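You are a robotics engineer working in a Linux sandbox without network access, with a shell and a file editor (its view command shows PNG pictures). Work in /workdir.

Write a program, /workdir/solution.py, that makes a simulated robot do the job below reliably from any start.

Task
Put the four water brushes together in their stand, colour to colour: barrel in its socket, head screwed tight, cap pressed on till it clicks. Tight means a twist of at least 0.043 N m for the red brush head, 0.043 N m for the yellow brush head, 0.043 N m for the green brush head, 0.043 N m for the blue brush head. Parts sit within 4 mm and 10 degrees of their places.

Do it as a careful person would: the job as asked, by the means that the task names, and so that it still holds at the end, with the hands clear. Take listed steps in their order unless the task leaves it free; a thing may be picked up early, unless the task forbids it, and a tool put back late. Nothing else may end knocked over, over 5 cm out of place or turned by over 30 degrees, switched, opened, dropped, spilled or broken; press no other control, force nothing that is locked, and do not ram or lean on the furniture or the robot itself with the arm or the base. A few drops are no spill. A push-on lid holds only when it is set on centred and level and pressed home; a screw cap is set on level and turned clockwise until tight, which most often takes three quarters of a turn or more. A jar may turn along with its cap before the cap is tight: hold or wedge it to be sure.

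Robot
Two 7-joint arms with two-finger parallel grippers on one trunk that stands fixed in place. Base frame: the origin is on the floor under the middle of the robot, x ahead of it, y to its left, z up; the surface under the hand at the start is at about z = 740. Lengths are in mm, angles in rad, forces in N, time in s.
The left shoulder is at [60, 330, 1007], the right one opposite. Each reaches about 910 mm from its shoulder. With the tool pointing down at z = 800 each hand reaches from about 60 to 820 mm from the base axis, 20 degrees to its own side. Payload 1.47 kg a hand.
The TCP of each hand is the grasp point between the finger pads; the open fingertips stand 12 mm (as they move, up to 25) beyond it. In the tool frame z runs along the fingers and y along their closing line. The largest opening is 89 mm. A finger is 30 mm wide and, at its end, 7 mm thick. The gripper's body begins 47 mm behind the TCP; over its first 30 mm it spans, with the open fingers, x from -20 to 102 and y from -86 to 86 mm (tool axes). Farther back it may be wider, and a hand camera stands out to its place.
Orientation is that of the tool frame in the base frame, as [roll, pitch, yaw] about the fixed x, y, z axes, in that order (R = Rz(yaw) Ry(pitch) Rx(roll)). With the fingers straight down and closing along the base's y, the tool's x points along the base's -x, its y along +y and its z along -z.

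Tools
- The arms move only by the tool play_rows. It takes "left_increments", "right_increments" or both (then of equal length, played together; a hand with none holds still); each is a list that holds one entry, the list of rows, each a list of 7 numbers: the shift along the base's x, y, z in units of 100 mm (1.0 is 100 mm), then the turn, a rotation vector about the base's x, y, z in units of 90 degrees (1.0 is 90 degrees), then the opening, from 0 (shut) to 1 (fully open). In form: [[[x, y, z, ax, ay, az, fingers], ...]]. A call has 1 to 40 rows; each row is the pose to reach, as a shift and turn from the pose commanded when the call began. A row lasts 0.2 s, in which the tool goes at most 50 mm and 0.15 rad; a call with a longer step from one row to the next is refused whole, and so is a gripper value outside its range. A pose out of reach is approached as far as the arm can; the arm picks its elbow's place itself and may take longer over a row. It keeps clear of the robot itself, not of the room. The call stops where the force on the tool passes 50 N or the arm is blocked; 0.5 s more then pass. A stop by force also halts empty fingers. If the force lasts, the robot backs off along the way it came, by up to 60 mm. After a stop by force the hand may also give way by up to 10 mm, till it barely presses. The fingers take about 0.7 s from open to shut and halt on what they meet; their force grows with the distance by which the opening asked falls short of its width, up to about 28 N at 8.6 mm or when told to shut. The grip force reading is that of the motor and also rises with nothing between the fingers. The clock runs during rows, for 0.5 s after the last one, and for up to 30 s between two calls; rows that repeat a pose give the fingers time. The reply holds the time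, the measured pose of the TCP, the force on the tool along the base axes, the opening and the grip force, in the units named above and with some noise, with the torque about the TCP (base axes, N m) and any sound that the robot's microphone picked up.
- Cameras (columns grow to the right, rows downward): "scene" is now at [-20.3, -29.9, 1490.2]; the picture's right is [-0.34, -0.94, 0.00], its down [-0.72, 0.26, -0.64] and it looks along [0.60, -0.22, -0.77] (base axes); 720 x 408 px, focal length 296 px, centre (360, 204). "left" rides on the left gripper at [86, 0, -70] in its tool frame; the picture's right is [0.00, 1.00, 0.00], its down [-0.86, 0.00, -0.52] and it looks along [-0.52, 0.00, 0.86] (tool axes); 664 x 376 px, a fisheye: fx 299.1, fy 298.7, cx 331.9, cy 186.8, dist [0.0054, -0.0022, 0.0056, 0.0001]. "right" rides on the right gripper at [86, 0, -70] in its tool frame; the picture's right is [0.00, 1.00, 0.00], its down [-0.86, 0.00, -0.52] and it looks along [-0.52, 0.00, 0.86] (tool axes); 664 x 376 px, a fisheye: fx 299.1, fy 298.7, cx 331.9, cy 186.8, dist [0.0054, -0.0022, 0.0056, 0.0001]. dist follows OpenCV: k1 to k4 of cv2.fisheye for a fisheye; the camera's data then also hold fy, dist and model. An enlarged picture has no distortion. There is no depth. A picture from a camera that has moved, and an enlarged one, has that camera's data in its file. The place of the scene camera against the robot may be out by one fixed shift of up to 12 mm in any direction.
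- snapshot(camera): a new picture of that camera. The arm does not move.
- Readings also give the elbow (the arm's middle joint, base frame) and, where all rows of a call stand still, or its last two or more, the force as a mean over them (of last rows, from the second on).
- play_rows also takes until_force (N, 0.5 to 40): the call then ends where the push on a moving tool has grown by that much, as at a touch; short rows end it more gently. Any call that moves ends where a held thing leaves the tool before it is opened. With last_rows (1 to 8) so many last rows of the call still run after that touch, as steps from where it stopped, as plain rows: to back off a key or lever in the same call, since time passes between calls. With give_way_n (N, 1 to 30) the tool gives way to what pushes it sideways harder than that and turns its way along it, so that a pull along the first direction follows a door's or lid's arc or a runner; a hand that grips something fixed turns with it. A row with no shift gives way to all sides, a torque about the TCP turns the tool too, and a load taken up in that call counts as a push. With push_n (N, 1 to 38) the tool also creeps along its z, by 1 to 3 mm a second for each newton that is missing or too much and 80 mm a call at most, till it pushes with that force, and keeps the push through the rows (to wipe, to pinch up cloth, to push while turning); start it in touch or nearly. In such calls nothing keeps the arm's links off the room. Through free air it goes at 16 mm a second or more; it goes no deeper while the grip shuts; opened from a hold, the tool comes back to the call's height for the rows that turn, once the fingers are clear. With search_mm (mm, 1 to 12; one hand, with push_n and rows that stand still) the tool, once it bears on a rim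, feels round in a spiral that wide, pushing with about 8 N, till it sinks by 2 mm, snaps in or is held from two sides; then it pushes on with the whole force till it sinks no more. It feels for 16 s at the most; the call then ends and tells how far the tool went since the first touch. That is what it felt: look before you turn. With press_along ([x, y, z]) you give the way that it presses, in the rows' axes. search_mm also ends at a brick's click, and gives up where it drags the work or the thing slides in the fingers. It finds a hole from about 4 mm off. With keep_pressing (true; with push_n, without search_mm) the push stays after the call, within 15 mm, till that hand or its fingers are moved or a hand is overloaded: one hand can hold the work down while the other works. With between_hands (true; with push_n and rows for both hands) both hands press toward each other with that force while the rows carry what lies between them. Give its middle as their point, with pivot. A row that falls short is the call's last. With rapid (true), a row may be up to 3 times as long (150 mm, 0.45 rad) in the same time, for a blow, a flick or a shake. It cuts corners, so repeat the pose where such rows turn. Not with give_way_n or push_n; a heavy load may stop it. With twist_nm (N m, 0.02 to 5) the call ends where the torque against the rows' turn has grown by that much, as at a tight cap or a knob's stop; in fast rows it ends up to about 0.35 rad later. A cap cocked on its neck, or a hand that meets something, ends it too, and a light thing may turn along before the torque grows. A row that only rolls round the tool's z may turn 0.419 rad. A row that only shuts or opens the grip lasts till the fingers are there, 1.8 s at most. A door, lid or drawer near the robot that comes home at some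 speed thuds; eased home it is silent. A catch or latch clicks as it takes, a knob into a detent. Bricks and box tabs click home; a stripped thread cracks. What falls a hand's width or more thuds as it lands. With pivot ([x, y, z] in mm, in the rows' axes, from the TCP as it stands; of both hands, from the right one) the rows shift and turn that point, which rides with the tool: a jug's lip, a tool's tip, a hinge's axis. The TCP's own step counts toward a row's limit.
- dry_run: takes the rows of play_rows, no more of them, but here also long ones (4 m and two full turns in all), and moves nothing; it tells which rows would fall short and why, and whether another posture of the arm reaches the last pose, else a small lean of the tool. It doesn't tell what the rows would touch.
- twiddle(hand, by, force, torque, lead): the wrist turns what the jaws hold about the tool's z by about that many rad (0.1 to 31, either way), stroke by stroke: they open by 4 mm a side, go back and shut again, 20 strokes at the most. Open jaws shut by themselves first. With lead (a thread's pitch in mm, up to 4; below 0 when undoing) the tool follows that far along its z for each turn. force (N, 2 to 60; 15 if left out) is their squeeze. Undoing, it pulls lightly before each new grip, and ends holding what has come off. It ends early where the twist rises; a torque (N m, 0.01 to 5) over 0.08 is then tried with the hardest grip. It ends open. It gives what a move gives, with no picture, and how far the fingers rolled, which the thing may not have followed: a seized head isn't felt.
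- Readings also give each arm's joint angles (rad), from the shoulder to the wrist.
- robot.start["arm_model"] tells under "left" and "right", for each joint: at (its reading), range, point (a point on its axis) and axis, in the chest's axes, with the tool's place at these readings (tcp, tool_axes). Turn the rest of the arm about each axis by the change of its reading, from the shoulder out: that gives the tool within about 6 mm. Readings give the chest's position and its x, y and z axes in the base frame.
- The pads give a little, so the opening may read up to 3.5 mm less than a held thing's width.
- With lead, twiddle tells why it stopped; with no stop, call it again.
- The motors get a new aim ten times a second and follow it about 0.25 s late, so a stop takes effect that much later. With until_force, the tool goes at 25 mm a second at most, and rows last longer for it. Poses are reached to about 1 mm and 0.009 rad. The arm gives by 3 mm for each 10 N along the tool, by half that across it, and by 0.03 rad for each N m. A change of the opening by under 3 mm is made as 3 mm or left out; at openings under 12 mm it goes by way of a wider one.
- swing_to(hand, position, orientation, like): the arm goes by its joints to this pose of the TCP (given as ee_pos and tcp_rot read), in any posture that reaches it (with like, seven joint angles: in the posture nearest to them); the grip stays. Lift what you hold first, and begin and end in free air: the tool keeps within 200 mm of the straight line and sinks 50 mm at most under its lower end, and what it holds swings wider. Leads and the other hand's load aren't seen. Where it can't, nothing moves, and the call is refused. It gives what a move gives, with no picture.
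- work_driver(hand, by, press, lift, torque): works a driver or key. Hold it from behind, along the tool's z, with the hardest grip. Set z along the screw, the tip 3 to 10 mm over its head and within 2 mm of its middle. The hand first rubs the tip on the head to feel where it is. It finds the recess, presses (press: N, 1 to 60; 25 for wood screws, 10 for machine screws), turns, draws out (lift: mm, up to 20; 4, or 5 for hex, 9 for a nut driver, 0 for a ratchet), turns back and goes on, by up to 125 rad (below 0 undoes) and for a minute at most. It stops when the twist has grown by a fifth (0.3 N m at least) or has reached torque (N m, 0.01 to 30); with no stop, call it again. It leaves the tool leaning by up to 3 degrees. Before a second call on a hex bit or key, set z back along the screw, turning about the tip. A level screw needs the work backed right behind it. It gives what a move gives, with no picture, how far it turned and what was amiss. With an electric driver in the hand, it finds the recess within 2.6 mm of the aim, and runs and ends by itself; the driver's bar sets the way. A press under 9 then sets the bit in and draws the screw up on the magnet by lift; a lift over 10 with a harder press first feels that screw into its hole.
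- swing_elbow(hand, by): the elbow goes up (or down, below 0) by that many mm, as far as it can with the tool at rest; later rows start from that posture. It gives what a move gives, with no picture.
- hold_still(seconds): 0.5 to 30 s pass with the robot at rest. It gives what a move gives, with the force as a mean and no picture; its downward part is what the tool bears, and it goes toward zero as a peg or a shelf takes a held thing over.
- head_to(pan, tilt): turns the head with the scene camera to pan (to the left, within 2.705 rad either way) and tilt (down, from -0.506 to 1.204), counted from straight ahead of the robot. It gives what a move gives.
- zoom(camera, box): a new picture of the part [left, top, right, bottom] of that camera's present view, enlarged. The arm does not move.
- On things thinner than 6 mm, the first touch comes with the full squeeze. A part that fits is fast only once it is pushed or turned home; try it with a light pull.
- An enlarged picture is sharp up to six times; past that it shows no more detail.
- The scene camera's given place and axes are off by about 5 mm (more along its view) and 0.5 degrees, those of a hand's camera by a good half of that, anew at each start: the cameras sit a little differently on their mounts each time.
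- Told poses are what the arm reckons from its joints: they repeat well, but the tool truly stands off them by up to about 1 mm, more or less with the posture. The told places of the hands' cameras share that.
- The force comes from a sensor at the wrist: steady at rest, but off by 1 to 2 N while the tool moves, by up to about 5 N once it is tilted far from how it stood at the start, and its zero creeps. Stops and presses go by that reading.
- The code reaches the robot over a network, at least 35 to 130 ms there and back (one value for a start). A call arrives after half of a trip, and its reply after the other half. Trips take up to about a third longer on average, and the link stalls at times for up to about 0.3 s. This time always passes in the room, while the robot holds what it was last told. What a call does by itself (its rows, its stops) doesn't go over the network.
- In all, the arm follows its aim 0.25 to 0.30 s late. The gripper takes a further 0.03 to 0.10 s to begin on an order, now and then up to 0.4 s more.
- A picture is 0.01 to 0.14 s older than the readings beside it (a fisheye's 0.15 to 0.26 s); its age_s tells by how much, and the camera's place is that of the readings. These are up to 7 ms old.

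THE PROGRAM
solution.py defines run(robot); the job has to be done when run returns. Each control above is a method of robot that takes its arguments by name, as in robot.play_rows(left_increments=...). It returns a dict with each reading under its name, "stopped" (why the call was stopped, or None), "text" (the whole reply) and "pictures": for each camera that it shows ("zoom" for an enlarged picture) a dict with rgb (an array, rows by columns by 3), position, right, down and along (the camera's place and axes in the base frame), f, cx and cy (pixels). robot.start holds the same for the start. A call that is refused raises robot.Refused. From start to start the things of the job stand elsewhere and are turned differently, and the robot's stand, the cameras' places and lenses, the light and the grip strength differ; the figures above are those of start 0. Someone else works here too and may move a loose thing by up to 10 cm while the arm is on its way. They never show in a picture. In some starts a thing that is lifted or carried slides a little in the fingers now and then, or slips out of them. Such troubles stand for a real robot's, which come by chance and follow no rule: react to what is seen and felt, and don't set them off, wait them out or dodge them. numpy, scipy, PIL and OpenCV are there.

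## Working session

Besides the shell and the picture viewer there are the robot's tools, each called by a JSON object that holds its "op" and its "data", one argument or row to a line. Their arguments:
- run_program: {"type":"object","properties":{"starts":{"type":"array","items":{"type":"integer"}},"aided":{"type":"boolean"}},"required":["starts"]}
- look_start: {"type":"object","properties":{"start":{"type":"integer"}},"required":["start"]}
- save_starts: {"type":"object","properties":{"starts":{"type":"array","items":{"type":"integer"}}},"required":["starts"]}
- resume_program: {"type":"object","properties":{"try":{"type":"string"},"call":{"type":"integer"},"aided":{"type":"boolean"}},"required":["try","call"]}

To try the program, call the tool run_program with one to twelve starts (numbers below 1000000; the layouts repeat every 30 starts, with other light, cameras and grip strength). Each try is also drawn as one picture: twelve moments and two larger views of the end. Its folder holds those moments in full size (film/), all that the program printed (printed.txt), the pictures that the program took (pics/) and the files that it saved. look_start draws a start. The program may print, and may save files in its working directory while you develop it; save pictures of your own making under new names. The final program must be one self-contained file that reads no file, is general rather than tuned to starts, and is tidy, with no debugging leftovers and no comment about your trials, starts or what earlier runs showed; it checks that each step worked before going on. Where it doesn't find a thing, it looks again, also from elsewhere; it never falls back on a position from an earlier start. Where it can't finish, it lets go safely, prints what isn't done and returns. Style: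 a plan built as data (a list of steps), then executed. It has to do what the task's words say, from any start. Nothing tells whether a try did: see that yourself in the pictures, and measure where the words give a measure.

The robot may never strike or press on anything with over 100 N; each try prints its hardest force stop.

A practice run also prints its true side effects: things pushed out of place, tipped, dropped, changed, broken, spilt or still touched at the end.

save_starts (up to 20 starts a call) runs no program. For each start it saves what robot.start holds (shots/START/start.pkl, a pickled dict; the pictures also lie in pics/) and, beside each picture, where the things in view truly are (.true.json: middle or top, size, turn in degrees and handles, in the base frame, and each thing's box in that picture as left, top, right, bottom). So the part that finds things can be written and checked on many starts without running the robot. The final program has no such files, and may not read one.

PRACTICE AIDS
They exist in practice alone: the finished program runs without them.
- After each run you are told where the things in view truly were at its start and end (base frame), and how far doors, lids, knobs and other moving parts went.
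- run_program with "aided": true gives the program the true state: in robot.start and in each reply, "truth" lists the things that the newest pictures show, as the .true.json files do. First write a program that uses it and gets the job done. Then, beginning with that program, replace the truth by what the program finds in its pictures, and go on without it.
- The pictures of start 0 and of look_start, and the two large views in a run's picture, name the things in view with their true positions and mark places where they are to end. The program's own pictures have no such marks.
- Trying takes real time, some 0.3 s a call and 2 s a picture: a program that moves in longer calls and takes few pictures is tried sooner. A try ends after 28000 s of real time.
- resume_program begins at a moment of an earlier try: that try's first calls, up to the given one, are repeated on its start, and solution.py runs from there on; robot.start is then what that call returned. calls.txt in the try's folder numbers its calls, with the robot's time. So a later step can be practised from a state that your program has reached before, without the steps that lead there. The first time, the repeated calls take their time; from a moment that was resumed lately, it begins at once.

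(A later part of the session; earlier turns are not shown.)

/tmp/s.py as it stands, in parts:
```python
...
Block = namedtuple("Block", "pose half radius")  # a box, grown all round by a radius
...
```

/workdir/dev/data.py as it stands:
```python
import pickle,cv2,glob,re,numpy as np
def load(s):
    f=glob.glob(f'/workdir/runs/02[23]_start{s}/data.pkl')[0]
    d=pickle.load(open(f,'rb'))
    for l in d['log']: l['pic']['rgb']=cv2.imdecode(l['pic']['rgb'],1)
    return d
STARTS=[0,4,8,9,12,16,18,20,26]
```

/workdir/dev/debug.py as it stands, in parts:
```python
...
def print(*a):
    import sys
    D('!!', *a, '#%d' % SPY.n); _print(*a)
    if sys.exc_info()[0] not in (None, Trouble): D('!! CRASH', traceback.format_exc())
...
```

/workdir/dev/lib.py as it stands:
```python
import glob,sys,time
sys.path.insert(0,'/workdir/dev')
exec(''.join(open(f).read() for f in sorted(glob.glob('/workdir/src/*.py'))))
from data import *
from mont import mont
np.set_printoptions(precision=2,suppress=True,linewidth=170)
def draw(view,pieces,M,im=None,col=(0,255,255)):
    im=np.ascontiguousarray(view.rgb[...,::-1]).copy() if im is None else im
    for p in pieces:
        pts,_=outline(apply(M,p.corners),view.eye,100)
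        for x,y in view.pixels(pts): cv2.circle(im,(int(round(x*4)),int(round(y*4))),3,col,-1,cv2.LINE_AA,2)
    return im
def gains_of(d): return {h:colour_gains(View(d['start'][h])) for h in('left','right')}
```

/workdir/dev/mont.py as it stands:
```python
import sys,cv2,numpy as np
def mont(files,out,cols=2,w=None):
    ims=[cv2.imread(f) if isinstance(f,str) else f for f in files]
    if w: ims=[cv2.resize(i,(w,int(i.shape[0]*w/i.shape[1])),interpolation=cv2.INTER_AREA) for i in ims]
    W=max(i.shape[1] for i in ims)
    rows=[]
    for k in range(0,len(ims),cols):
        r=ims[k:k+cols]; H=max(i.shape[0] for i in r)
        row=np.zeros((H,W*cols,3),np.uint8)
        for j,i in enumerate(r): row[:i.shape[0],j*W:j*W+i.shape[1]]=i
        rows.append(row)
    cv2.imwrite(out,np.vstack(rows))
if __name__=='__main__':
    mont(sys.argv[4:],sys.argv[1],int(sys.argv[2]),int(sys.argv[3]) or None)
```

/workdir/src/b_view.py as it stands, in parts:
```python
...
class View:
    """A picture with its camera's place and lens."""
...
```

```bash
cd /workdir; cat dev/debug.py; cat dev/t_sw.py; cat dev/rp.py
```

```text
# ---- development aids
import pickle, time, traceback
np.set_printoptions(precision=1, suppress=True, linewidth=200)
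_run = run
SWINGS = []; CHECKS = []; PICK = None
def D(*a): open('debug.txt', 'a').write(' '.join(f'{x:.2f}' if isinstance(x, float) else str(x) for x in a) + '\n')
class Spy:
    def __init__(s, robot): s.r = robot; s.Refused = robot.Refused; s.start = robot.start; s.n = 0; s.truth = {}; s.t = 0; s.pics = 0
    def __getattr__(s, n):
        def f(**k):
            s.n += 1
            try: r = getattr(s.r, n)(**k)
            except s.Refused as e:
                s.n -= 1; D('   REFUSED', n, str(e)[:150])
                if n == 'swing_to': SWINGS.append((k['hand'], 0, [a.q for a in JOB.arms], np.array(k['like']) * SIGNS[k['hand']], None, any(a.load for a in JOB.arms)))
                raise
            if n == 'swing_to': SWINGS.append((k['hand'], 1, [a.q for a in JOB.arms], np.array(k['like']) * SIGNS[k['hand']], np.array(r[k['hand'] + '_joint angles']) * SIGNS[k['hand']], any(a.load for a in JOB.arms)))
            s.t = r.get('time', s.t); s.pics += n in ('zoom', 'snapshot')
            for t in r.get('truth', []): s.truth[t['name']] = t
            if (r.get('stopped') and 'force on the tool changed' not in r['stopped']) or r.get('heard') or 'out of reach' in r.get('text', ''):
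                D('   #%d' % s.n, n, str(r.get('stopped'))[:60], r.get('heard', ''), 'OUT OF REACH' * ('out of reach' in r['text']))
            if 'search_mm' in k: D('   search:', [l for l in r['text'].split('\n') if not l.startswith(('left', 'right', 'chest', 'head', 'time'))])
            return r
        return f
def err(part, M):
    t = SPY.truth.get(f'{part.colour} brush {part.kind}')
    return '' if t is None else f"err {apply(M, UP * part.height / 2) - t['centre']} tilt {np.degrees(np.arccos(M[2, 2])):.0f}/{t['tilt']}"
_fit = fit; LAST = []; NFIT = [0]
def fit(*a, **k):
    f = _fit(*a, **k); NFIT[0] += 1; LAST.append((f, a)); del LAST[:-40]; return f
def picture(tag, f, pieces, views):
    ims = []
    for v in views:
        im = np.ascontiguousarray(v.rgb[..., ::-1]).copy()
        for p in [p for p in pieces if p.look]:
            for x, y in v.pixels(outline(apply(f, p.corners), v.eye, 70)[0]): cv2.circle(im, (int(x * 4), int(y * 4)), 5, (0, 255, 255), -1, cv2.LINE_AA, 2)
        ims.append(cv2.resize(im, (int(im.shape[1] * 400 / im.shape[0]), 400), interpolation=cv2.INTER_AREA))
    cv2.imwrite(f'd{SPY.n:04d}_{tag}.jpg', np.hstack(ims))
def wrap(cls, name, before=None, after=None):
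    raw = cls.__dict__[name]; static = isinstance(raw, staticmethod); f = raw.__func__ if static else raw
    def g(*a, **k):
        b = a if static else a[1:]
        memo = before(*b, **k) if before else None
        r = None
        try:
            r = f(*a, **k); return r
        finally:
            if after: after(memo, r, *b, **k)
    setattr(cls, name, staticmethod(g) if static else g)
def a_stand(m, r, views, *x):
    f, a = LAST[-1]; t = SPY.truth.get('brush stand')
    D('  stand ag', float(f.agreement), 'seen', float(f.seen), 'moved', (f.pose - a[1])[:3, 3], 'err', t and f.pose[:2, 3] - t['centre'][:2])
    if f.agreement < 0.6: picture('stand', f.pose, a[0], views)
def keep(tag, part, a):
    CHECKS.append(dict(tag=tag, n=SPY.n, part=(part.colour, part.kind), args=[[tuple(p) for p in a[0]], a[1], [dict(v.__dict__, rgb=cv2.imencode('.jpg', v.rgb, [1, 97])[1], screens=[tuple(b) for b in v.screens]) for v in a[2]], a[3], a[4], [tuple(b) for b in a[5]] if len(a) > 5 else []], truth=SPY.truth.get(f'{part.colour} brush {part.kind}')))
def a_mounted(m, r, part, views, *x, **k):
    keep('mounted', part, LAST[-1][1])
    f, a = next((x for x in LAST[::-1] if x[0].pose is part.pose), LAST[-1]); D('  mounted', part, 'ag', float(f.agreement), 'seen', float(f.seen), 'moved', (f.pose - a[1])[:3, 3], 'z', float(f.pose[2, 3]), err(part, f.pose), 'RETRY' * (NFIT[0] - m > 1))
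    picture('mounted', f.pose, a[0], views)
def a_loose(m, r, part, views):
    f = _fit(part.pieces, part.pose, views, (.01,) * 6, 1, JOB.bench.screens(part))
    g = _fit(part.pieces, part.reversed(part.pose), views, (6, 6, 6, 0.3, 0.3, 0.01), 5.0, JOB.bench.screens(part), 0.3)
    D('  loose', part, 'ag', float(f.agreement), 'rev', float(g.agreement), 'white', *(float(part.whiteness(x.pose, views, JOB.bench.screens(part))) for x in (f, g)), 'moved', part.middle() - m, err(part, part.pose)); picture('loose', part.pose, part.pieces, views)
def a_grip(m, r, arm, view):
    keep('grip', arm.load, LAST[-1][1])
    f, a = LAST[-1]; M = arm.tool @ arm.grip; d = inv(a[1]) @ M
    D('  grip ag', float(f.agreement), 'base moved', d[:3, 3], 'turn', np.degrees(turn_between(np.eye(4), d)), err(arm.load, M)); picture('grip', M, a[0], a[2])
def a_pick(m, p, part, *x):
    D('  pick', part, p and f'{p.arm.side} {p.hold.way} m{p.hold.margin} cost {p.cost:.1f} {"M" * p.for_mounting}', 'cpu', time.process_time() - m)
    global PICK; PICK = p
    if not p or p.cost > 4: dump_bench(f'b{SPY.n:04d}')
def plain(x):
    if isinstance(x, Block): return ('B', *x)
    if isinstance(x, list): return [plain(i) for i in x]
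    return x
def dump_bench(name):
    b = JOB.bench
    pickle.dump(({k: plain(v) for k, v in b.__dict__.items() if k != 'parts'}, {k: (p.pose, p.mounted) for k, p in b.parts.items()}, SPY.truth), open(name + '.pkl', 'wb'))
def a_take(m, r, part, *x, **k):
    if PICK: D('  took', bool(r), 'w', PICK.arm.width, 'F', PICK.arm.force, 'off', (PICK.arm.tool - PICK.hold.tool)[:3, 3] - 70 * UP * bool(r))
wrap(Job, 'take', None, a_take); wrap(Job, 'lay_aside', None, lambda m, r, p: D('  ASIDE for', p, r))
wrap(Job, 'nudge', lambda p: p.middle(), lambda m, r, p: D('  NUDGE', p, r, p.middle() - m, '#%d' % SPY.n, err(p, p.pose)))
wrap(Job, 'check_stand', None, a_stand); wrap(Job, 'check_mounted', lambda *a, **k: NFIT[0], a_mounted); wrap(Job, 'check_loose', lambda p, v: p.middle(), a_loose)
wrap(Job, 'check_grip', None, a_grip); wrap(Job, 'choose_pick', lambda *a: time.process_time(), a_pick)
wrap(Job, 'insert', None, lambda m, r, arm, part, way: D('  insert', arm.side, 'angle %.0f' % np.degrees(way.angle), 'cost', float(way.cost), 'back/side/up', np.array([way.back, way.side, UP]) @ (arm.tool[:3, 3] - way.tool[:3, 3]), 'F', arm.force, 'w', arm.width))
wrap(Job, 'lay_down', lambda arm: D('  lay down', arm.load, '#%d' % SPY.n))
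wrap(Job, 'survey', lambda: D(' survey #%d' % SPY.n), lambda m, r: D('  missing', [str(p) for p in JOB.bench.parts.values() if p.pose is None], [(a.offset, bool(a.calibrated)) for a in JOB.arms]))
wrap(Job, 'attempt', lambda step: (not step.part or (reached(step.needs) and not reached(step.gives))) and D(step.name, '#%d' % SPY.n, 't', float(SPY.t)))
_read = Arm.read
def read(arm, reply): _read(arm, reply); arm.force = np.array(reply[arm.side + '_contact_force'])
Arm.read = read
_call = Arm.call; TW = [0, 0]
def call(arm, control, **k):
    r = _call(arm, control, **k)
    if control == 'twiddle':
        TW[0] += r['fingers rolled']; TW[1] = max(TW[1], norm(arm.force))
        if r['stopped']: D('  twiddled', arm.side, float(TW[0]), 'maxF', float(TW[1]), 'z', arm.tool[2, 3], 'room', float(joint_room(arm.q))); TW[:] = 0, 0
    return r
Arm.call = call
_feel = Arm.feel_to
def feel(arm, target, force=4.0, step=4.0):
    r = _feel(arm, target, force, step)
    if step < 1 or force == 2: D('   feel', 'free' if r else 'stop', arm.tool[:3, 3], arm.force)
    return r
Arm.feel_to = feel
_init = Job.__init__
def init(self, robot):
    global JOB; JOB = self; _init(self, robot)
Job.__init__ = init
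_print = print
def print(*a):
    import sys
    D('!!', *a, '#%d' % SPY.n); _print(*a)
    if sys.exc_info()[0] not in (None, Trouble): D('!! CRASH', traceback.format_exc())
def run(robot):
    global SPY; SPY = Spy(robot); t0 = time.time()
    try: _run(SPY)
    except Exception: D(traceback.format_exc()); raise
    finally: pickle.dump((SWINGS, CHECKS), open('data.pkl', 'wb')); D('end calls', SPY.n, 'pics', SPY.pics, 'wall', time.time() - t0, 'cpu', time.process_time())
from rp import *
R=Run('038',29)
SW,CH=pickle.load(open(R.d+'/data.pkl','rb'))
np.set_printoptions(precision=2,suppress=True,linewidth=200)
for i,(h,ok,qs,like,got,ld) in enumerate(SW):
    if not ok or np.abs(got-like).max()>0.15:
        print(i,h,ok,'from',qs[h=='right'],'like',like,'got',got,'other',qs[h!='right'],ld)
        print('   tcp',tool_pose(h,qs[h=='right'])[:3,3],tool_pose(h,like)[:3,3], None if got is None else tool_pose(h,got)[:3,3])
b,T=R.bench('b0552')
print('wall',b.wall)
for i in range(110,120):
    h,ok,qs,like,got,ld=SW[i]; print(i,h,ok,qs[h=='right'],like,got)
h,ok,qs,like,got,ld=SW[114]
for q in (qs[1],like,got):
    ax,org,tool=links(h,q[None]); print('elbow',org[1],'wrist',org[3])
    m,r=arm_balls(h,q[None],hand_balls(63)); print(clearance(m,r,b.blocks())[0][:25].round()); print(m[0][:16].round())
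print({k:(v['centre'],v.get('size')) for k,v in T.items() if 'brush' not in k})
"""pictures of a run by call number"""
from lib import *
import json,pickle,re,os
def pic(f):
    j=json.load(open(f[:-4]+'.json')); p={k:(np.array(v) if isinstance(v,list) else v) for k,v in j.items()}; p['rgb']=cv2.imread(f)[...,::-1].copy(); return p
class Run:
    def __init__(s,r,st):
        s.d=d=f'/workdir/runs/{r}_start{st}'
        calls=[l.split() for l in open(d+'/calls.txt') if l[0].isdigit()]
        ns=[int(c[0]) for c in calls if c[3] in('zoom','snapshot')]
        fs=sorted([f for f in glob.glob(d+'/pics/*.png') if not os.path.basename(f).startswith('000')],key=lambda f:int(os.path.basename(f).split('_')[0]))
        s.files=dict(zip(ns,fs)); s.n=(len(ns),len(fs))
        s.gains={h:colour_gains(View(pic(f'{d}/pics/000_{h}.png'))) for h in('left','right')}
        s.log=open(d+'/debug.txt').read().split('\n')
        l=[l for l in s.log if 'missing' in l][-1]; o=re.findall(r'array\(\[(.*?)\]\)',l); s.off={h:np.array([float(x) for x in a.split(',')]) for h,a in zip(('left','right'),o)}
    def view(s,n,side=None):
        f=s.files[n]; side=side or f[:-4].split('_')[-1]; p=pic(f)
        if 'zoom' in f: return View(p,s.gains[side],s.off[side])
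        a=Arm.__new__(Arm); a.width,a.load,a.gains,a.offset=88.8,None,s.gains[side],s.off[side]; a.tool=pose(p['position'],frame(p['along'],p['right']))@inv(CAMERA)
        return a.view(p,True)
    def bench(s,name):
        d,parts,T=pickle.load(open(f'{s.d}/{name}.pkl','rb')); b=Bench(d['wall'])
        def un(x):
            if isinstance(x,tuple) and isinstance(x[0],str): return Block(*x[1:])
            return [un(i) for i in x] if isinstance(x,list) else x
        for k,v in d.items(): setattr(b,k,un(v))
        for k,(p,m) in parts.items(): b.parts[k].pose,b.parts[k].mounted=p,m
        return b,T
    def arms(s,b):
        class R: Refused=Exception
        r=R(); r.start=pickle.load(open('/workdir/shots/0/start.pkl','rb'))
        A=[Arm(r,h,b,1) for h in('left','right')]; A[0].other,A[1].other=A[1],A[0]
        for a in A: a.q=REST.copy(); a.tool=tool_pose(a.side,a.q)
        return A,Planner(b,A)
def dots(im,v,pts,col):
    for x,y in v.pixels(pts): cv2.circle(im,(int(round(x*4)),int(round(y*4))),4,col,-1,cv2.LINE_AA,2)
```

```bash
cd /workdir; grep -n "#6[2-5][0-9]" runs/042_start34/debug.txt | cut -c1-260; sed -n 632,646p runs/042_start34/calls.txt | cut -c1-260; cat runs/042_start34/printed.txt | tail -20 | cut -c1-300
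```

```text
190:   #640 swing_to stopped (right hand): the held thing left the tool; the comm thud 
191:!! set on the blue head: the blue head slipped out of the fingers #640
192: survey #640
193:   #641 swing_to stopped (right hand): the held thing left the tool; the comm  
195:!! set on the blue head: the right arm was stopped on its way #641
196: survey #641
632 1413.9 s play_rows
633 1414.0 s zoom
634 1417.0 s play_rows
635 1419.0 s play_rows
636 1420.4 s play_rows
637 1422.7 s play_rows
638 1424.1 s play_rows
639 1426.7 s play_rows
640 1429.2 s swing_to
641 1429.8 s swing_to
642 1431.4 s swing_to
643 1433.6 s swing_to
644 1434.8 s play_rows
645 1437.0 s swing_to
646 1437.1 s snapshot
stand the red barrel: the red barrel slipped out of the fingers
stand the green barrel: the green barrel is not where it was
set on the yellow head: the yellow head has shifted in the fingers
set on the green head: no free way for the right arm
set on the blue head: the blue head slipped out of the fingers
set on the blue head: the right arm was stopped on its way
All four brushes are assembled.
```

```bash
cd /workdir; show(){ n=$(grep -n "$2" runs/042_start$1/debug.txt | head -1 | cut -d: -f1); sed -n "$((n-$3)),$((n+$4))p" runs/042_start$1/debug.txt | cut -c1-200; echo ------; }; show 31 "has shifted" 9 14; show 32 "met something" 6 12; show 41 "missed the" 8 12; show 42 "not to be seen" 12 14
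```

```text
set on the blue cap #657 t 1270.20
  pick blue cap right (25, 0, 0, 0, 0) m4.5 cost 1.7 M cpu 1.62
  loose blue cap ag 0.99 rev 0.87 white 0.00 0.00 moved [ 2.3  2.1 -0. ] err [ 1.6  1.6 -0.5] tilt 90/90
  pick blue cap right (25, 0, 0, 0, 0) m4.5 cost 1.7 M cpu 0.96
  took True w 14.80 F [0.  1.2 0.5] off [-0.6  0.2  0.1]
  stand ag 0.89 seen 0.66 moved [ 2.2  1.8 -0.2] err [0.3 2.8]
  grip ag 0.39 base moved [-0.  0. -0.] turn [0. 0. 0.] err [-0.2 -0.7 -1. ] tilt 0/1
  mounted blue head ag 0.93 seen 0.61 moved [ 0.1 -0.7 -1.9] z 842.13 err [ 0.4  2.9 -1.4] tilt 0/0 
  grip ag 0.17 base moved [0. 0. 0.] turn [-0.  0. -0.] err [-0.  -1.7 -0.4] tilt 0/1
!! set on the blue cap: the blue cap has shifted in the fingers #679
  lay down blue cap #680
 survey #686
  missing [] [(array([0.5, 2.1, 1.6]), True), (array([-2.6, -0.9,  0.7]), True)]
  pick blue cap right (35, 0, 0, 0, 0) m4.5 cost 0.9 M cpu 0.72
  loose blue cap ag 0.99 rev 0.84 white 0.00 0.00 moved [ 0.1 -0.3 -0.2] err [-1.5  0.7 -0.3] tilt 89/90
  pick blue cap right (35, 0, 0, 0, 0) m4.5 cost 1.1 M cpu 2.68
  took True w 14.40 F [-0.3  1.3  0.5] off [ 0.3 -0.8 -0.2]
  stand ag 0.91 seen 0.81 moved [-1.1  0.2  0.9] err [-2.2  1. ]
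  grip ag 0.70 base moved [-0.2  0.  -0.5] turn [ 0.   0.2 -0. ] err [-0.4  0.4 -0. ] tilt 0/0
  mounted blue head ag 0.84 seen 0.54 moved [ 1.1 -1.   0.6] z 842.73 err [-1.   0.6 -0.8] tilt 0/0 
  grip ag 0.78 base moved [-0.1  0.  -0.4] turn [0.  0.1 0. ] err [-1.   1.2 -0.9] tilt 0/0
  mounted blue head ag 0.77 seen 0.56 moved [ 0.1 -0.2  0.2] z 842.95 err [-0.9  0.5 -0.6] tilt 0/0 
  insert right angle 15 cost 0.00 back/side/up [ 0.5 -0.5  0.7] F [-0.1  1.1  0.4] w 14.40
  mounted blue cap ag 0.90 seen 0.87 moved [-0.3 -0.5 -0.6] z 858.89 err [-1.1 -0.  -1.1] tilt 0/0 
------
   #604 play_rows stopped in row 17 (right hand): the force on the tool change snap 
set on the blue cap #606 t 1249.50
  pick blue cap right (45, 90) m4.5 cost 3.5  cpu 1.53
  loose blue cap ag 0.90 rev 0.83 white 0.00 0.00 moved [-0.7  1.3  0.2] err [ 0.9 -0.2  2. ] tilt 86/90
  pick blue cap right (45, -90) m4.5 cost 3.0  cpu 1.36
  took False w 63.40 F [-1.3  0.5  1. ] off [-0.3  0.   2.5]
!! set on the blue cap: the fingers met something above the blue cap #618
 survey #619
  missing [] [(array([-1.1, -2. ,  4.5]), True), (array([ 0.6, -3.1,  3.8]), True)]
  pick blue cap right (45, -90) m4.5 cost 3.9  cpu 0.85
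  loose blue cap ag 0.92 rev 0.85 white 0.00 0.00 moved [-1.5  0.2 -0.8] err [0.9 1.  1.2] tilt 88/90
  pick blue cap right (45, -90) m4.5 cost 2.9  cpu 0.81
  took True w 44.60 F [-0.4  0.1  0.1] off [-0.3  0.2  0.1]
  lay down blue cap #655
  pick blue cap left (35, 0, 0, 0, 0) m4.5 cost 0.9 M cpu 1.36
  loose blue cap ag 0.94 rev 0.81 white 0.00 0.00 moved [-0.3 -0.1  0.1] err [-0.3  1.   0.5] tilt 90/90
  pick blue cap left (35, 0, 0, 0, 0) m4.5 cost 1.4 M cpu 1.73
  took True w 14.50 F [-0.5 -0.2 -0.5] off [-0.5  0.2  0.5]
  stand ag 0.84 seen 0.68 moved [-1.2  0.5  0.5] err [-0.3 -1.3]
------
  pick blue head right (45, 1, 14, 45, 0) m4.5 cost 6.5  cpu 2.57
  ASIDE for blue head False
  NUDGE blue head False [0. 0. 0.] #525 err [ 7.1 -9.4  0. ] tilt 95/93
  loose blue head ag 0.78 rev 0.46 white 0.60 -0.40 moved [-2.9 10.  -0.2] err [-0.4 -0.   0.5] tilt 92/93
  pick blue head right (45, 1, 14, 45, 0) m4.5 cost 7.8  cpu 1.25
  ASIDE for blue head False
  NUDGE blue head False [0. 0. 0.] #531 err [-0.4 -0.   0.5] tilt 92/93
  took False w 62.00 F [ 0.4 -0.2  0.4] off [1.2 0.3 4.9]
!! set on the blue head: the fingers missed the blue head #537
 survey #538
  missing [] [(array([ 1.6, -2.6, -0.6]), True), (array([-3.4, -2.7,  1.2]), True)]
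  pick blue head right (25, 1, 0, 0, 0) m0.7 cost 6.1  cpu 1.91
  ASIDE for blue head False
  NUDGE blue head False [0. 0. 0.] #562 err [0.1 2.2 1.4] tilt 98/103
  loose blue head ag 0.81 rev 0.40 white 0.60 -0.40 moved [-0.5 -0.3  0.4] err [-0.5  1.7  0.5] tilt 102/103
  pick blue head right (25, 1, 0, 0, 0) m0.7 cost 7.7  cpu 1.47
  ASIDE for blue head False
  NUDGE blue head False [0. 0. 0.] #568 err [-0.5  1.7  0.5] tilt 102/103
  took True w 16.80 F [ 0.7 -0.3  0.6] off [-0.1  0.1  0.3]
  lay down blue head #576
  pick blue head right (45, 0, 0, 0, 0) m4.5 cost 1.0 M cpu 2.13
------
set on the green cap #616 t 1269.10
  pick green cap right (25, 0, 14, 0, 1) m4.5 cost 6.9 M cpu 1.42
  loose green cap ag 0.98 rev 0.86 white 0.00 0.00 moved [1.  1.2 0.9] err [ 1.5 -0.2  2.3] tilt 90/90
  pick green cap right (35, 0, 14, 0, 0) m4.5 cost 5.8 M cpu 1.83
  took True w 14.40 F [ 0.4 -0.3 -0.8] off [ 0.1 -0.1  0. ]
  stand ag 0.83 seen 0.65 moved [ 0.5 -0.6 -0.2] err [ 1.  -1.2]
  grip ag 0.21 base moved [-0.1  0.   1. ] turn [0.  0.1 0. ] err [ 2.1 -4.1 -0.9] tilt 0/10
  mounted green head ag 0.90 seen 0.61 moved [ 0.2 -0.1 -1.2] z 842.78 err [ 0.6 -1.7 -0.7] tilt 0/0 
  grip ag 0.20 base moved [-0.  0.  0.] turn [ 0.  0. -0.] err [ 1.5 -4.7 -0.9] tilt 0/10
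  mounted green head ag 0.86 seen 0.58 moved [-0.1  0.1 -0.1] z 842.69 err [ 0.5 -1.7 -0.8] tilt 0/0 
  insert right angle 195 cost 0.00 back/side/up [-3.2 -0.2 -0.1] F [ 0.  -0.7  1.9] w 14.00
  mounted green cap ag 0.00 seen 0.87 moved [0. 0. 0.] z 859.19 err [ -36.5 -135.2  133.2] tilt 0/90 RETRY
!! set on the green cap: the green cap is not to be seen in its place #647
 survey #648
  missing [] [(array([-0.8,  2.2,  2. ]), True), (array([1.5, 0.1, 3.6]), True)]
  pick green cap left (35, 0, 0, 0, 0) m4.5 cost 1.1 M cpu 2.72
  loose green cap ag 0.97 rev 0.84 white 0.00 0.00 moved [-0.9 -0.1 -0. ] err [ 0.1  0.9 -0.4] tilt 91/90
  pick green cap left (35, 0, 0, 0, 0) m4.5 cost 1.3 M cpu 1.93
  took True w 14.40 F [ 0.7  0.5 -1.5] off [-0.2  0.9 -0.8]
  stand ag 0.90 seen 0.80 moved [-1.2 -0.2 -0.1] err [-0.2  0.3]
  grip ag 0.69 base moved [0.  0.  0.9] turn [-0. -0.  0.] err [0.2 0.2 0.1] tilt 0/1
  mounted green head ag 0.91 seen 0.58 moved [0.1 0.1 1. ] z 843.71 err [0.3 0.1 0.2] tilt 0/0 
  grip ag 0.74 base moved [-0. -0.  0.] turn [ 0.  0. -0.] err [-0.5 -0.   0.5] tilt 0/1
  mounted green head ag 0.87 seen 0.58 moved [0.2 0.1 0.1] z 843.82 err [0.4 0.2 0.3] tilt 0/0 
  insert left angle 0 cost 0.00 back/side/up [ 0.  -0.6  0.4] F [1.4 0.6 1.3] w 14.40
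  mounted green cap ag 0.99 seen 0.87 moved [0.1 0.2 0.3] z 860.63 err [-0.5  0.5  0.6] tilt 0/0 
press the green cap home #700 t 1393.60
------
```

```bash
cd /workdir; show(){ n=$(grep -n "$2" runs/042_start$1/debug.txt | head -1 | cut -d: -f1); sed -n "$((n-$3)),$((n+$4))p" runs/042_start$1/debug.txt | cut -c1-200; echo ------; }; show 34 "not where" 5 10; show 34 "has shifted" 8 12; show 34 "no free way" 8 12
```

```text
  took True w 20.00 F [-0.2  0.5 -0.4] off [ 0.5  0.1 -0.4]
  lay down green barrel #138
  pick green barrel right (55, 0, 0, 0, 0) m4.5 cost 3.5 M cpu 2.40
  loose green barrel ag 0.40 rev 0.41 white 0.07 0.00 moved [0. 0. 0.] err [ 18.5 -70.   -0.1] tilt 90/90
  took False w 31.40 F [-0.4  0.3 -0.2] off [-63.   39.8  31.4]
!! stand the green barrel: the green barrel is not where it was #151
 survey #152
  missing [] [(array([-1.5, -3.8,  3.8]), True), (array([-1.8, -1.9, -2.9]), True)]
  pick green barrel right (45, 0, 0, 0, 0) m4.5 cost 3.8 M cpu 2.74
  loose green barrel ag 0.90 rev 0.78 white 0.60 0.00 moved [-1.1  0.1 -0.5] err [-0.5  0.9  0.2] tilt 90/90
  pick green barrel right (45, 0, 0, 0, 2) m4.5 cost 4.7 M cpu 2.63
  took True w 20.00 F [-0.2  0.1  0. ] off [-0.  -0.4 -0.6]
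  stand ag 0.84 seen 0.86 moved [-2.5 -1.6  0.4] err [-2.6 -2.2]
  grip ag 0.95 base moved [ 1.1 -2.  -1.7] turn [-1.2 -0.6  0. ] err [-0.7 -0.8 -1.1] tilt 1/0
  stand ag 0.85 seen 0.67 moved [ 0.1 -0.1 -0.4] err [-2.6 -2.3]
  grip ag 0.86 base moved [ 0.1 -0.1  0.5] turn [-0.1 -0.   0. ] err [-0.8 -1.6 -1.4] tilt 0/1
------
  pick yellow head right (38, 0, 0, 0, 0) m4.5 cost 2.5 M cpu 1.33
  loose yellow head ag 0.88 rev 0.45 white 0.60 -0.40 moved [-1.6 -2.3 -0.3] err [-1.6 -1.9  0.8] tilt 82/82
  pick yellow head right (38, 0, 0, 0, 0) m4.5 cost 2.6 M cpu 1.27
  took True w 17.00 F [-0.3  0.1 -0.6] off [ 0.2 -0.5 -0.2]
  stand ag 0.84 seen 0.96 moved [-2.8 -3.6  0. ] err [-3.  -2.1]
  grip ag 0.23 base moved [-0.  -0.  -0.3] turn [-0.  0.  0.] err [ 0.5  0.  -1.9] tilt 0/6
  mounted yellow barrel ag 0.78 seen 0.60 moved [ 0.   0.3 -0.1] z 745.87 err [-3.1 -1.6 -1.6] tilt 0/0 
  grip ag 0.15 base moved [0. 0. 0.] turn [-0. -0.  0.] err [ 0.4 -0.7 -1.7] tilt 0/6
!! set on the yellow head: the yellow head has shifted in the fingers #369
  lay down yellow head #370
 survey #376
  missing [] [(array([-1.5, -3.8,  3.8]), True), (array([-1.8, -1.9, -2.9]), True)]
  pick yellow head left (45, 0, 0, 0, 0) m4.5 cost 1.9 M cpu 3.27
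  loose yellow head ag 0.87 rev 0.34 white 0.60 -0.40 moved [-0.6  0.9  0.1] err [0.3 1.  0.5] tilt 102/103
  pick yellow head left (45, 0, 0, 0, 1) m4.5 cost 1.6 M cpu 1.29
  took True w 16.60 F [ 1.   0.4 -3.1] off [-0.8  0.  -0.1]
  stand ag 0.83 seen 0.96 moved [ 0.1  2.1 -0.4] err [-0.2  1.7]
  grip ag 0.49 base moved [ 0.  -0.   1.5] turn [-0. -0.  0.] err [-0.5  0.9 -0. ] tilt 0/0
  mounted yellow barrel ag 0.80 seen 0.58 moved [-2.5 -0.9  1.1] z 746.97 err [-2.6  0.5 -0.5] tilt 0/0 
  grip ag 0.49 base moved [ 0.   0.  -0.1] turn [ 0. -0.  0.] err [-0.6  0.9 -0.5] tilt 0/0
  mounted yellow barrel ag 0.79 seen 0.54 moved [-0.4  0.1  0. ] z 747.02 err [-3.1  0.4 -0.5] tilt 1/0 
------
   REFUSED swing_to it found no way there; nothing moved
   REFUSED swing_to it found no way there; nothing moved
   REFUSED swing_to it found no way there; nothing moved
   REFUSED swing_to it found no way there; nothing moved
   REFUSED swing_to it found no way there; nothing moved
   REFUSED swing_to it found no way there; nothing moved
   REFUSED swing_to it found no way there; nothing moved
  took False w 29.20 F [ 0.2 -0.5  0.2] off [-41.  -13.8  84.3]
!! set on the green head: no free way for the right arm #491
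 survey #492
  missing [] [(array([-1.5, -3.8,  3.8]), True), (array([-1.8, -1.9, -2.9]), True)]
  pick green head right (25, 1, 0, 0, 0) m4.5 cost 0.7  cpu 2.99
  loose green head ag 0.87 rev 0.46 white 0.60 -0.40 moved [-1.1 -1.8 -0.8] err [-0.6 -1.7  0.5] tilt 102/103
  pick green head right (25, 1, 0, 0, 0) m4.5 cost 0.9  cpu 2.50
  took True w 17.00 F [ 0.2 -0.3  0. ] off [ 0.4 -0.1 -0.1]
  lay down green head #528
  pick green head right (38, 0, 0, 0, 0) m4.5 cost 2.7 M cpu 6.08
  loose green head ag 0.84 rev 0.42 white 0.60 -0.40 moved [0.2 1.2 1.1] err [-0.   0.9  0.7] tilt 101/103
  pick green head right (38, 0, 0, 0, 0) m4.5 cost 4.3 M cpu 4.84
  took True w 16.60 F [-0.2 -0.6 -0.2] off [-0.  -0.3 -0.6]
  stand ag 0.86 seen 0.92 moved [-2.9 -1.8  0.2] err [-3.2 -1.3]
------
```

```bash
cd /workdir; cat dev/pk.py; ls runs/042_start42/d06[23]*; ls runs/042_start31/d067* runs/042_start34/d036*
```

```text
import cv2,glob,numpy as np,sys
def pack(ims,W=2400):
    rows=[[]]
    for i in ims:
        if sum(j.shape[1] for j in rows[-1])+i.shape[1]>W: rows.append([])
        rows[-1].append(i)
    return np.vstack([np.pad(np.hstack(r),((0,0),(0,W-sum(j.shape[1] for j in r)),(0,0))) for r in rows])
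ims=[]
for a in sys.argv[1:]:
    r,s,ns=a.split(':')
    for n in ns.split(','):
        lo,hi=(n.split('-')*2)[:2]
        for f in sorted(glob.glob(f'/workdir/runs/{r}_start{s}/d*.jpg')):
            if int(lo)<=int(f.split('/')[-1][1:5])<=int(hi):
                im=cv2.imread(f); cv2.putText(im,s+' '+f.split('/')[-1][1:-4],(5,25),0,0.8,(255,0,255),2); ims.append(im)
cv2.imwrite('/workdir/pics/m1.png',cv2.resize(pack(ims),None,fx=0.62,fy=0.62,interpolation=cv2.INTER_AREA))
runs/042_start42/d0622_loose.jpg
runs/042_start42/d0635_grip.jpg
runs/042_start42/d0635_mounted.jpg
runs/042_start42/d0637_grip.jpg
runs/042_start42/d0637_mounted.jpg
runs/042_start31/d0677_grip.jpg
runs/042_start31/d0677_mounted.jpg
runs/042_start31/d0679_grip.jpg
runs/042_start34/d0367_grip.jpg
runs/042_start34/d0367_mounted.jpg
runs/042_start34/d0369_grip.jpg
```

```bash
cd /workdir; python3 dev/pk.py 042:42:622-647 042:31:677-679 042:34:367-369; sed -n 636,650p runs/042_start42/calls.txt; grep -n "#64[0-9]" runs/042_start42/debug.txt
```

```text
636 1297.9 s play_rows
637 1298.0 s zoom
638 1299.1 s play_rows
639 1300.5 s play_rows
640 1301.5 s play_rows
641 1302.4 s play_rows
642 1303.4 s play_rows
643 1304.4 s play_rows
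644 1308.7 s play_rows
645 1310.1 s play_rows
646 1311.5 s play_rows
647 1311.5 s zoom
648 1313.8 s play_rows
649 1315.0 s swing_to
650 1316.7 s swing_to
210:!! set on the green cap: the green cap is not to be seen in its place #647
211: survey #648
```

View /workdir/pics/m1.png

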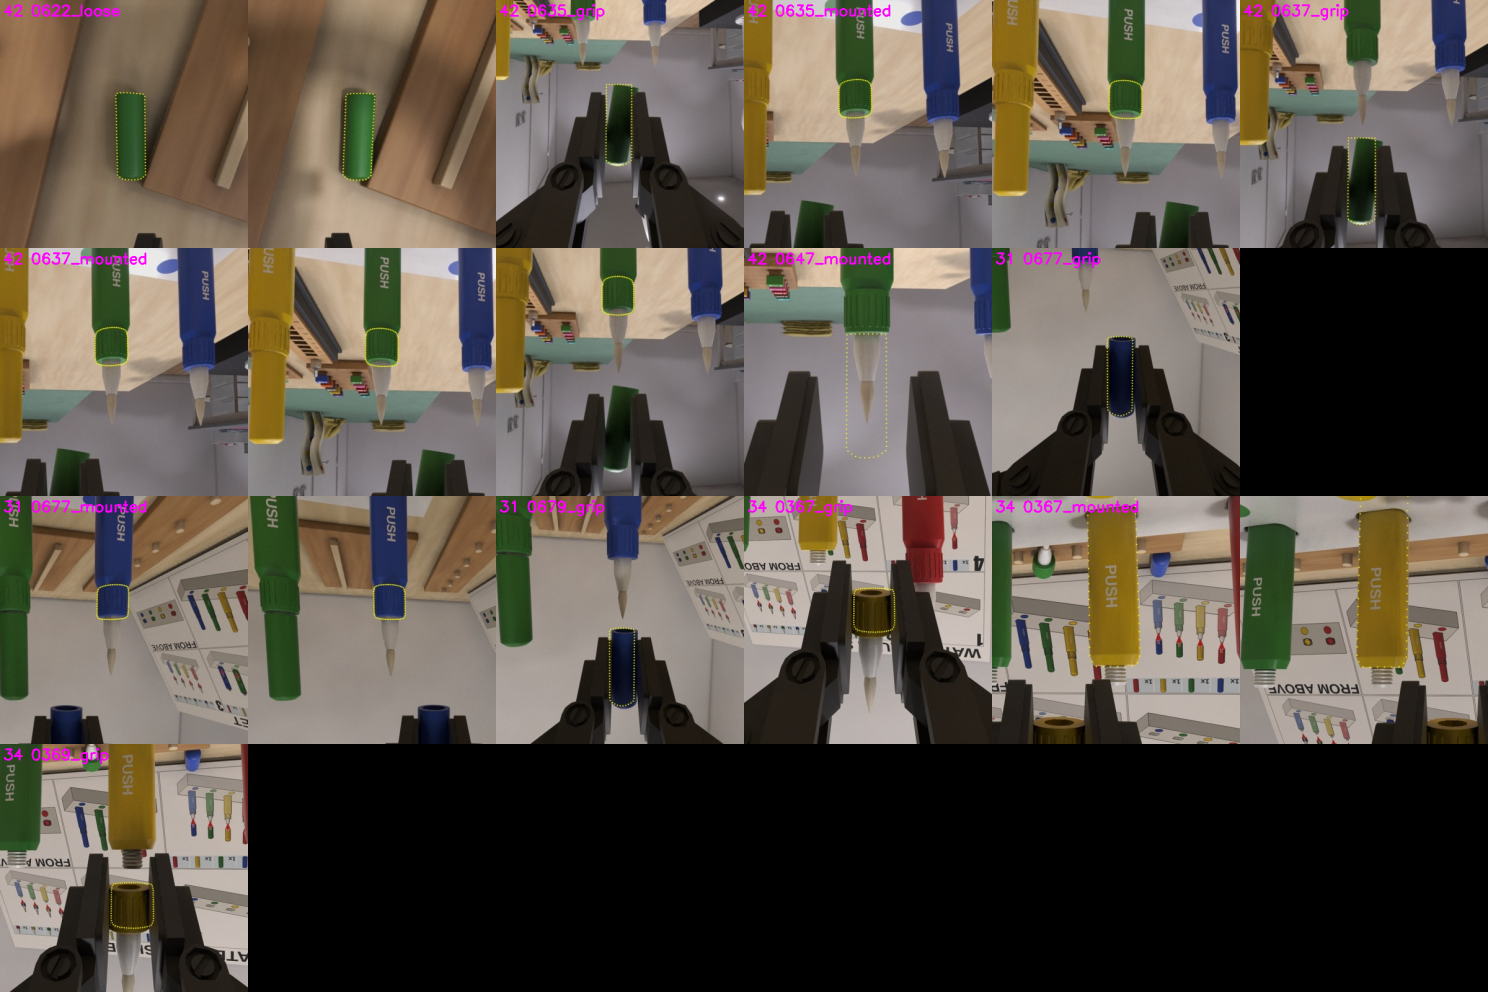

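```bash
cd /workdir; cat dev/lib.py; ls dev; cat dev/t_mc.py 2>/dev/null | head -50; ls runs/0[34]*/data.pkl | wc -l; nproc
```

```text
import glob,sys,time
sys.path.insert(0,'/workdir/dev')
exec(''.join(open(f).read() for f in sorted(glob.glob('/workdir/src/*.py'))))
from data import *
from mont import mont
np.set_printoptions(precision=2,suppress=True,linewidth=170)
def draw(view,pieces,M,im=None,col=(0,255,255)):
    im=np.ascontiguousarray(view.rgb[...,::-1]).copy() if im is None else im
    for p in pieces:
        pts,_=outline(apply(M,p.corners),view.eye,100)
        for x,y in view.pixels(pts): cv2.circle(im,(int(round(x*4)),int(round(y*4))),3,col,-1,cv2.LINE_AA,2)
    return im
def gains_of(d): return {h:colour_gains(View(d['start'][h])) for h in('left','right')}
allsw.pkl
b2.log
base0.py
bench0.pkl
bench1.pkl
bench10.pkl
bench11.pkl
bench12.pkl
bench13.pkl
bench14.pkl
bench15.pkl
bench16.pkl
bench17.pkl
bench18.pkl
bench19.pkl
bench2.pkl
bench20.pkl
bench21.pkl
bench22.pkl
bench23.pkl
bench24.pkl
bench25.pkl
bench26.pkl
bench3.pkl
bench4.pkl
bench5.pkl
bench6.pkl
bench7.pkl
bench8.pkl
bench9.pkl
cam0.py
collect.py
data.py
debug.py
dump_survey.py
ed.py
exp1.py
exp_jam.py
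exp_park.py
exp_press.py
exp_sw.py
feels.py
fits.pkl
grips.pkl
kin0.py
lib.py
mc.log
mc_10_green_barrel.pkl
mc_10_red_head.pkl
mc_12_yellow_head.pkl
mc_15_green_barrel.pkl
mc_16_blue_cap.pkl
mc_16_green_barrel.pkl
mc_19_yellow_head.pkl
mc_22_blue_head.pkl
mc_22_red_head.pkl
mc_22_yellow_head.pkl
mc_25_yellow_cap.pkl
mc_3_green_barrel.pkl
mc_4_green_barrel.pkl
mc_7_green_barrel.pkl
mc_8_yellow_cap.pkl
mont.py
pk.py
plan0.py
rp.py
sh.py
summ.py
t1.py
t2.py
t_b2.py
t_bd.py
t_c2.py
t_c3.py
t_card.py
t_end.py
t_fing.py
t_flip.py
t_fp.py
t_g2.py
t_g3.py
t_g4.py
t_g5.py
t_g6.py
t_g7.py
t_map.py
t_mc.py
t_mc2.py
t_mc3.py
t_ov.py
t_part.py
t_plan.py
t_prof.py
t_rail.py
t_s2.py
t_shape.py
t_surv.py
t_sv.py
t_sw.py
t_sw2.py
t_sw3.py
t_sw4.py
t_wall.py
t_why.py
truth.py
from t_plan import *
def sim(s):
    b,A,P=setup(s); J=Job.__new__(Job); J.planner=P; rng=np.random.default_rng(s); out=[]
    for p in b.parts.values():
        if p.pose is None: continue
        home=p.middle()
        for _ in range(30):
            at=home+heading(rng.uniform(0,6.3))*rng.uniform(40,100); at[2]=TABLE+min(p.width/2,8)
            M=b.settled(p,lying(pose(at,frame(heading(rng.uniform(0,6.3)),UP)))@pose(-UP*p.length/2)); B=p.balls(M)
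            if at[0]>330 and clearance(B[:,:3],B[:,3],[o for o in b.blocks(p) if o is not b.table]).min()>8: break
        else: M=None
        if M is not None:
            p.pose=M; k=P.pick(p,False)
            out.append(None if k and k.hold.risk<4 else f'{p} at {at[:2].round()} {k and desc(k)} nudge {bool(P.nudge(p))}')
            if out[-1]: pickle.dump(pack(b),open(f'mc_{s}_{p.colour}_{p.kind}.pkl','wb'))
        p.pose=b.seat(p); p.mounted=True
    print(s,len(out),[o for o in out if o],flush=True)
if __name__=='__main__':
    for a in sys.argv[1:]: sim(int(a))
57
2
```

```bash
cd /workdir/dev; cat > t_g8.py <<'E'
from rp import *
def load():
    out=[]
    for f in sorted(glob.glob('/workdir/runs/0[34]*/data.pkl')):
        try: SW,CH=pickle.load(open(f,'rb'))
        except Exception as e: continue
        for c in CH:
            if c['tag']=='grip' and c['truth']:
                c['run']=f.split('/')[-2]; out.append(c)
    return out
def view(d):
    v=View.__new__(View); v.__dict__.update(d); v.rgb=cv2.imdecode(d['rgb'],1); v.screens=[Block(*b) for b in d['screens']]; return v
if __name__=='__main__':
    G=load(); print(len(G)); print(G[0]['truth'])
    import collections; print(collections.Counter(g['run'][:3] for g in G))
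    pickle.dump(G,open('grips2.pkl','wb'))
    for g in G:
        if g['part'][1]!='barrel':
            est=np.degrees(np.arccos(g['args'][1][2,2]))
            if abs(g['truth']['tilt']-est)>=2.5: print(g['run'],g['n'],g['part'],round(est,1),g['truth']['tilt'])
E
python3 t_g8.py
```

```text
1325
{'name': 'red brush barrel', 'centre': [367.0, -186.0, 874.0], 'size': [20.0, 14.0, 103.0], 'yaw': -2.0, 'tilt': 0, 'foot_top_z': [823.0, 926.0]}
Counter({'036': 311, '042': 294, '035': 278, '038': 240, '032': 142, '037': 30, '039': 22, '040': 4, '041': 4})
032_start1 485 ('blue', 'head') 0.3 3
032_start1 487 ('blue', 'head') 0.2 3
032_start9 831 ('blue', 'cap') 0.1 3
035_start11 354 ('yellow', 'head') 0.2 3
035_start11 356 ('yellow', 'head') 0.2 3
035_start11 410 ('yellow', 'head') 0.1 4
035_start11 412 ('yellow', 'head') 0.1 4
035_start11 744 ('yellow', 'head') 0.1 3
035_start11 968 ('yellow', 'head') 0.1 4
035_start13 376 ('green', 'head') 0.2 6
035_start14 451 ('blue', 'head') 0.1 4
035_start16 373 ('green', 'head') 0.3 3
035_start16 375 ('green', 'head') 0.3 3
035_start16 475 ('blue', 'head') 0.1 3
035_start16 477 ('blue', 'head') 0.1 3
035_start2 220 ('red', 'head') 0.2 3
035_start2 222 ('red', 'head') 0.2 3
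035_start5 568 ('yellow', 'head') 0.2 3
035_start5 622 ('green', 'head') 0.2 4
035_start5 811 ('green', 'cap') 0.1 4
035_start5 1096 ('yellow', 'head') 0.2 3
035_start5 1098 ('yellow', 'head') 0.2 3
035_start6 510 ('green', 'cap') 0.2 3
035_start7 285 ('yellow', 'head') 0.1 3
035_start7 287 ('yellow', 'head') 0.1 3
036_start10 216 ('red', 'head') 0.1 3
036_start10 218 ('red', 'head') 0.0 3
036_start18 486 ('red', 'head') 0.2 3
036_start18 488 ('red', 'head') 0.1 3
036_start18 569 ('yellow', 'head') 0.1 3
036_start19 344 ('yellow', 'head') 0.1 5
036_start19 536 ('red', 'cap') 0.2 4
036_start20 211 ('red', 'head') 0.3 3
036_start20 573 ('yellow', 'cap') 0.2 3
036_start23 721 ('red', 'cap') 0.1 3
036_start24 233 ('red', 'head') 0.2 3
036_start25 431 ('blue', 'head') 0.2 4
036_start25 524 ('yellow', 'cap') 0.1 3
036_start25 526 ('yellow', 'cap') 0.1 3
036_start25 568 ('green', 'cap') 0.1 4
036_start26 345 ('yellow', 'head') 0.2 3
036_start26 400 ('green', 'head') 0.2 3
036_start26 402 ('green', 'head') 0.2 3
036_start26 494 ('blue', 'head') 0.2 3
036_start8 523 ('yellow', 'head') 0.2 3
036_start8 525 ('yellow', 'head') 0.1 4
036_start8 654 ('green', 'head') 0.2 3
036_start8 656 ('green', 'head') 0.3 4
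038_start17 232 ('red', 'head') 0.2 4
038_start17 234 ('red', 'head') 0.1 4
038_start21 355 ('yellow', 'head') 0.2 4
038_start21 357 ('yellow', 'head') 0.2 3
038_start23 268 ('yellow', 'head') 0.2 3
038_start23 270 ('yellow', 'head') 0.2 3
038_start23 424 ('blue', 'head') 0.1 3
038_start23 426 ('blue', 'head') 0.1 3
038_start27 489 ('green', 'head') 0.1 3
038_start27 491 ('green', 'head') 0.1 3
038_start27 572 ('blue', 'head') 0.3 4
038_start27 574 ('blue', 'head') 0.1 4
038_start8 392 ('green', 'head') 0.2 3
038_start8 394 ('green', 'head') 0.2 3
042_start31 163 ('red', 'head') 0.2 5
042_start31 165 ('red', 'head') 0.2 4
042_start32 469 ('red', 'cap') 0.2 8
042_start32 471 ('red', 'cap') 0.2 8
042_start33 264 ('yellow', 'head') 0.2 3
042_start33 266 ('yellow', 'head') 0.2 3
042_start34 367 ('yellow', 'head') 0.1 6
042_start34 369 ('yellow', 'head') 0.1 6
042_start37 189 ('red', 'head') 0.1 3
042_start37 191 ('red', 'head') 0.1 3
042_start41 606 ('blue', 'head') 0.1 3
042_start41 608 ('blue', 'head') 0.1 3
042_start42 262 ('red', 'head') 0.0 4
042_start42 264 ('red', 'head') 0.1 4
042_start42 412 ('green', 'head') 0.1 4
042_start42 414 ('green', 'head') 0.1 4
042_start42 635 ('green', 'cap') 0.1 10
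042_start42 637 ('green', 'cap') 0.2 10
042_start43 781 ('green', 'cap') 0.2 4
042_start43 783 ('green', 'cap') 0.1 4
```

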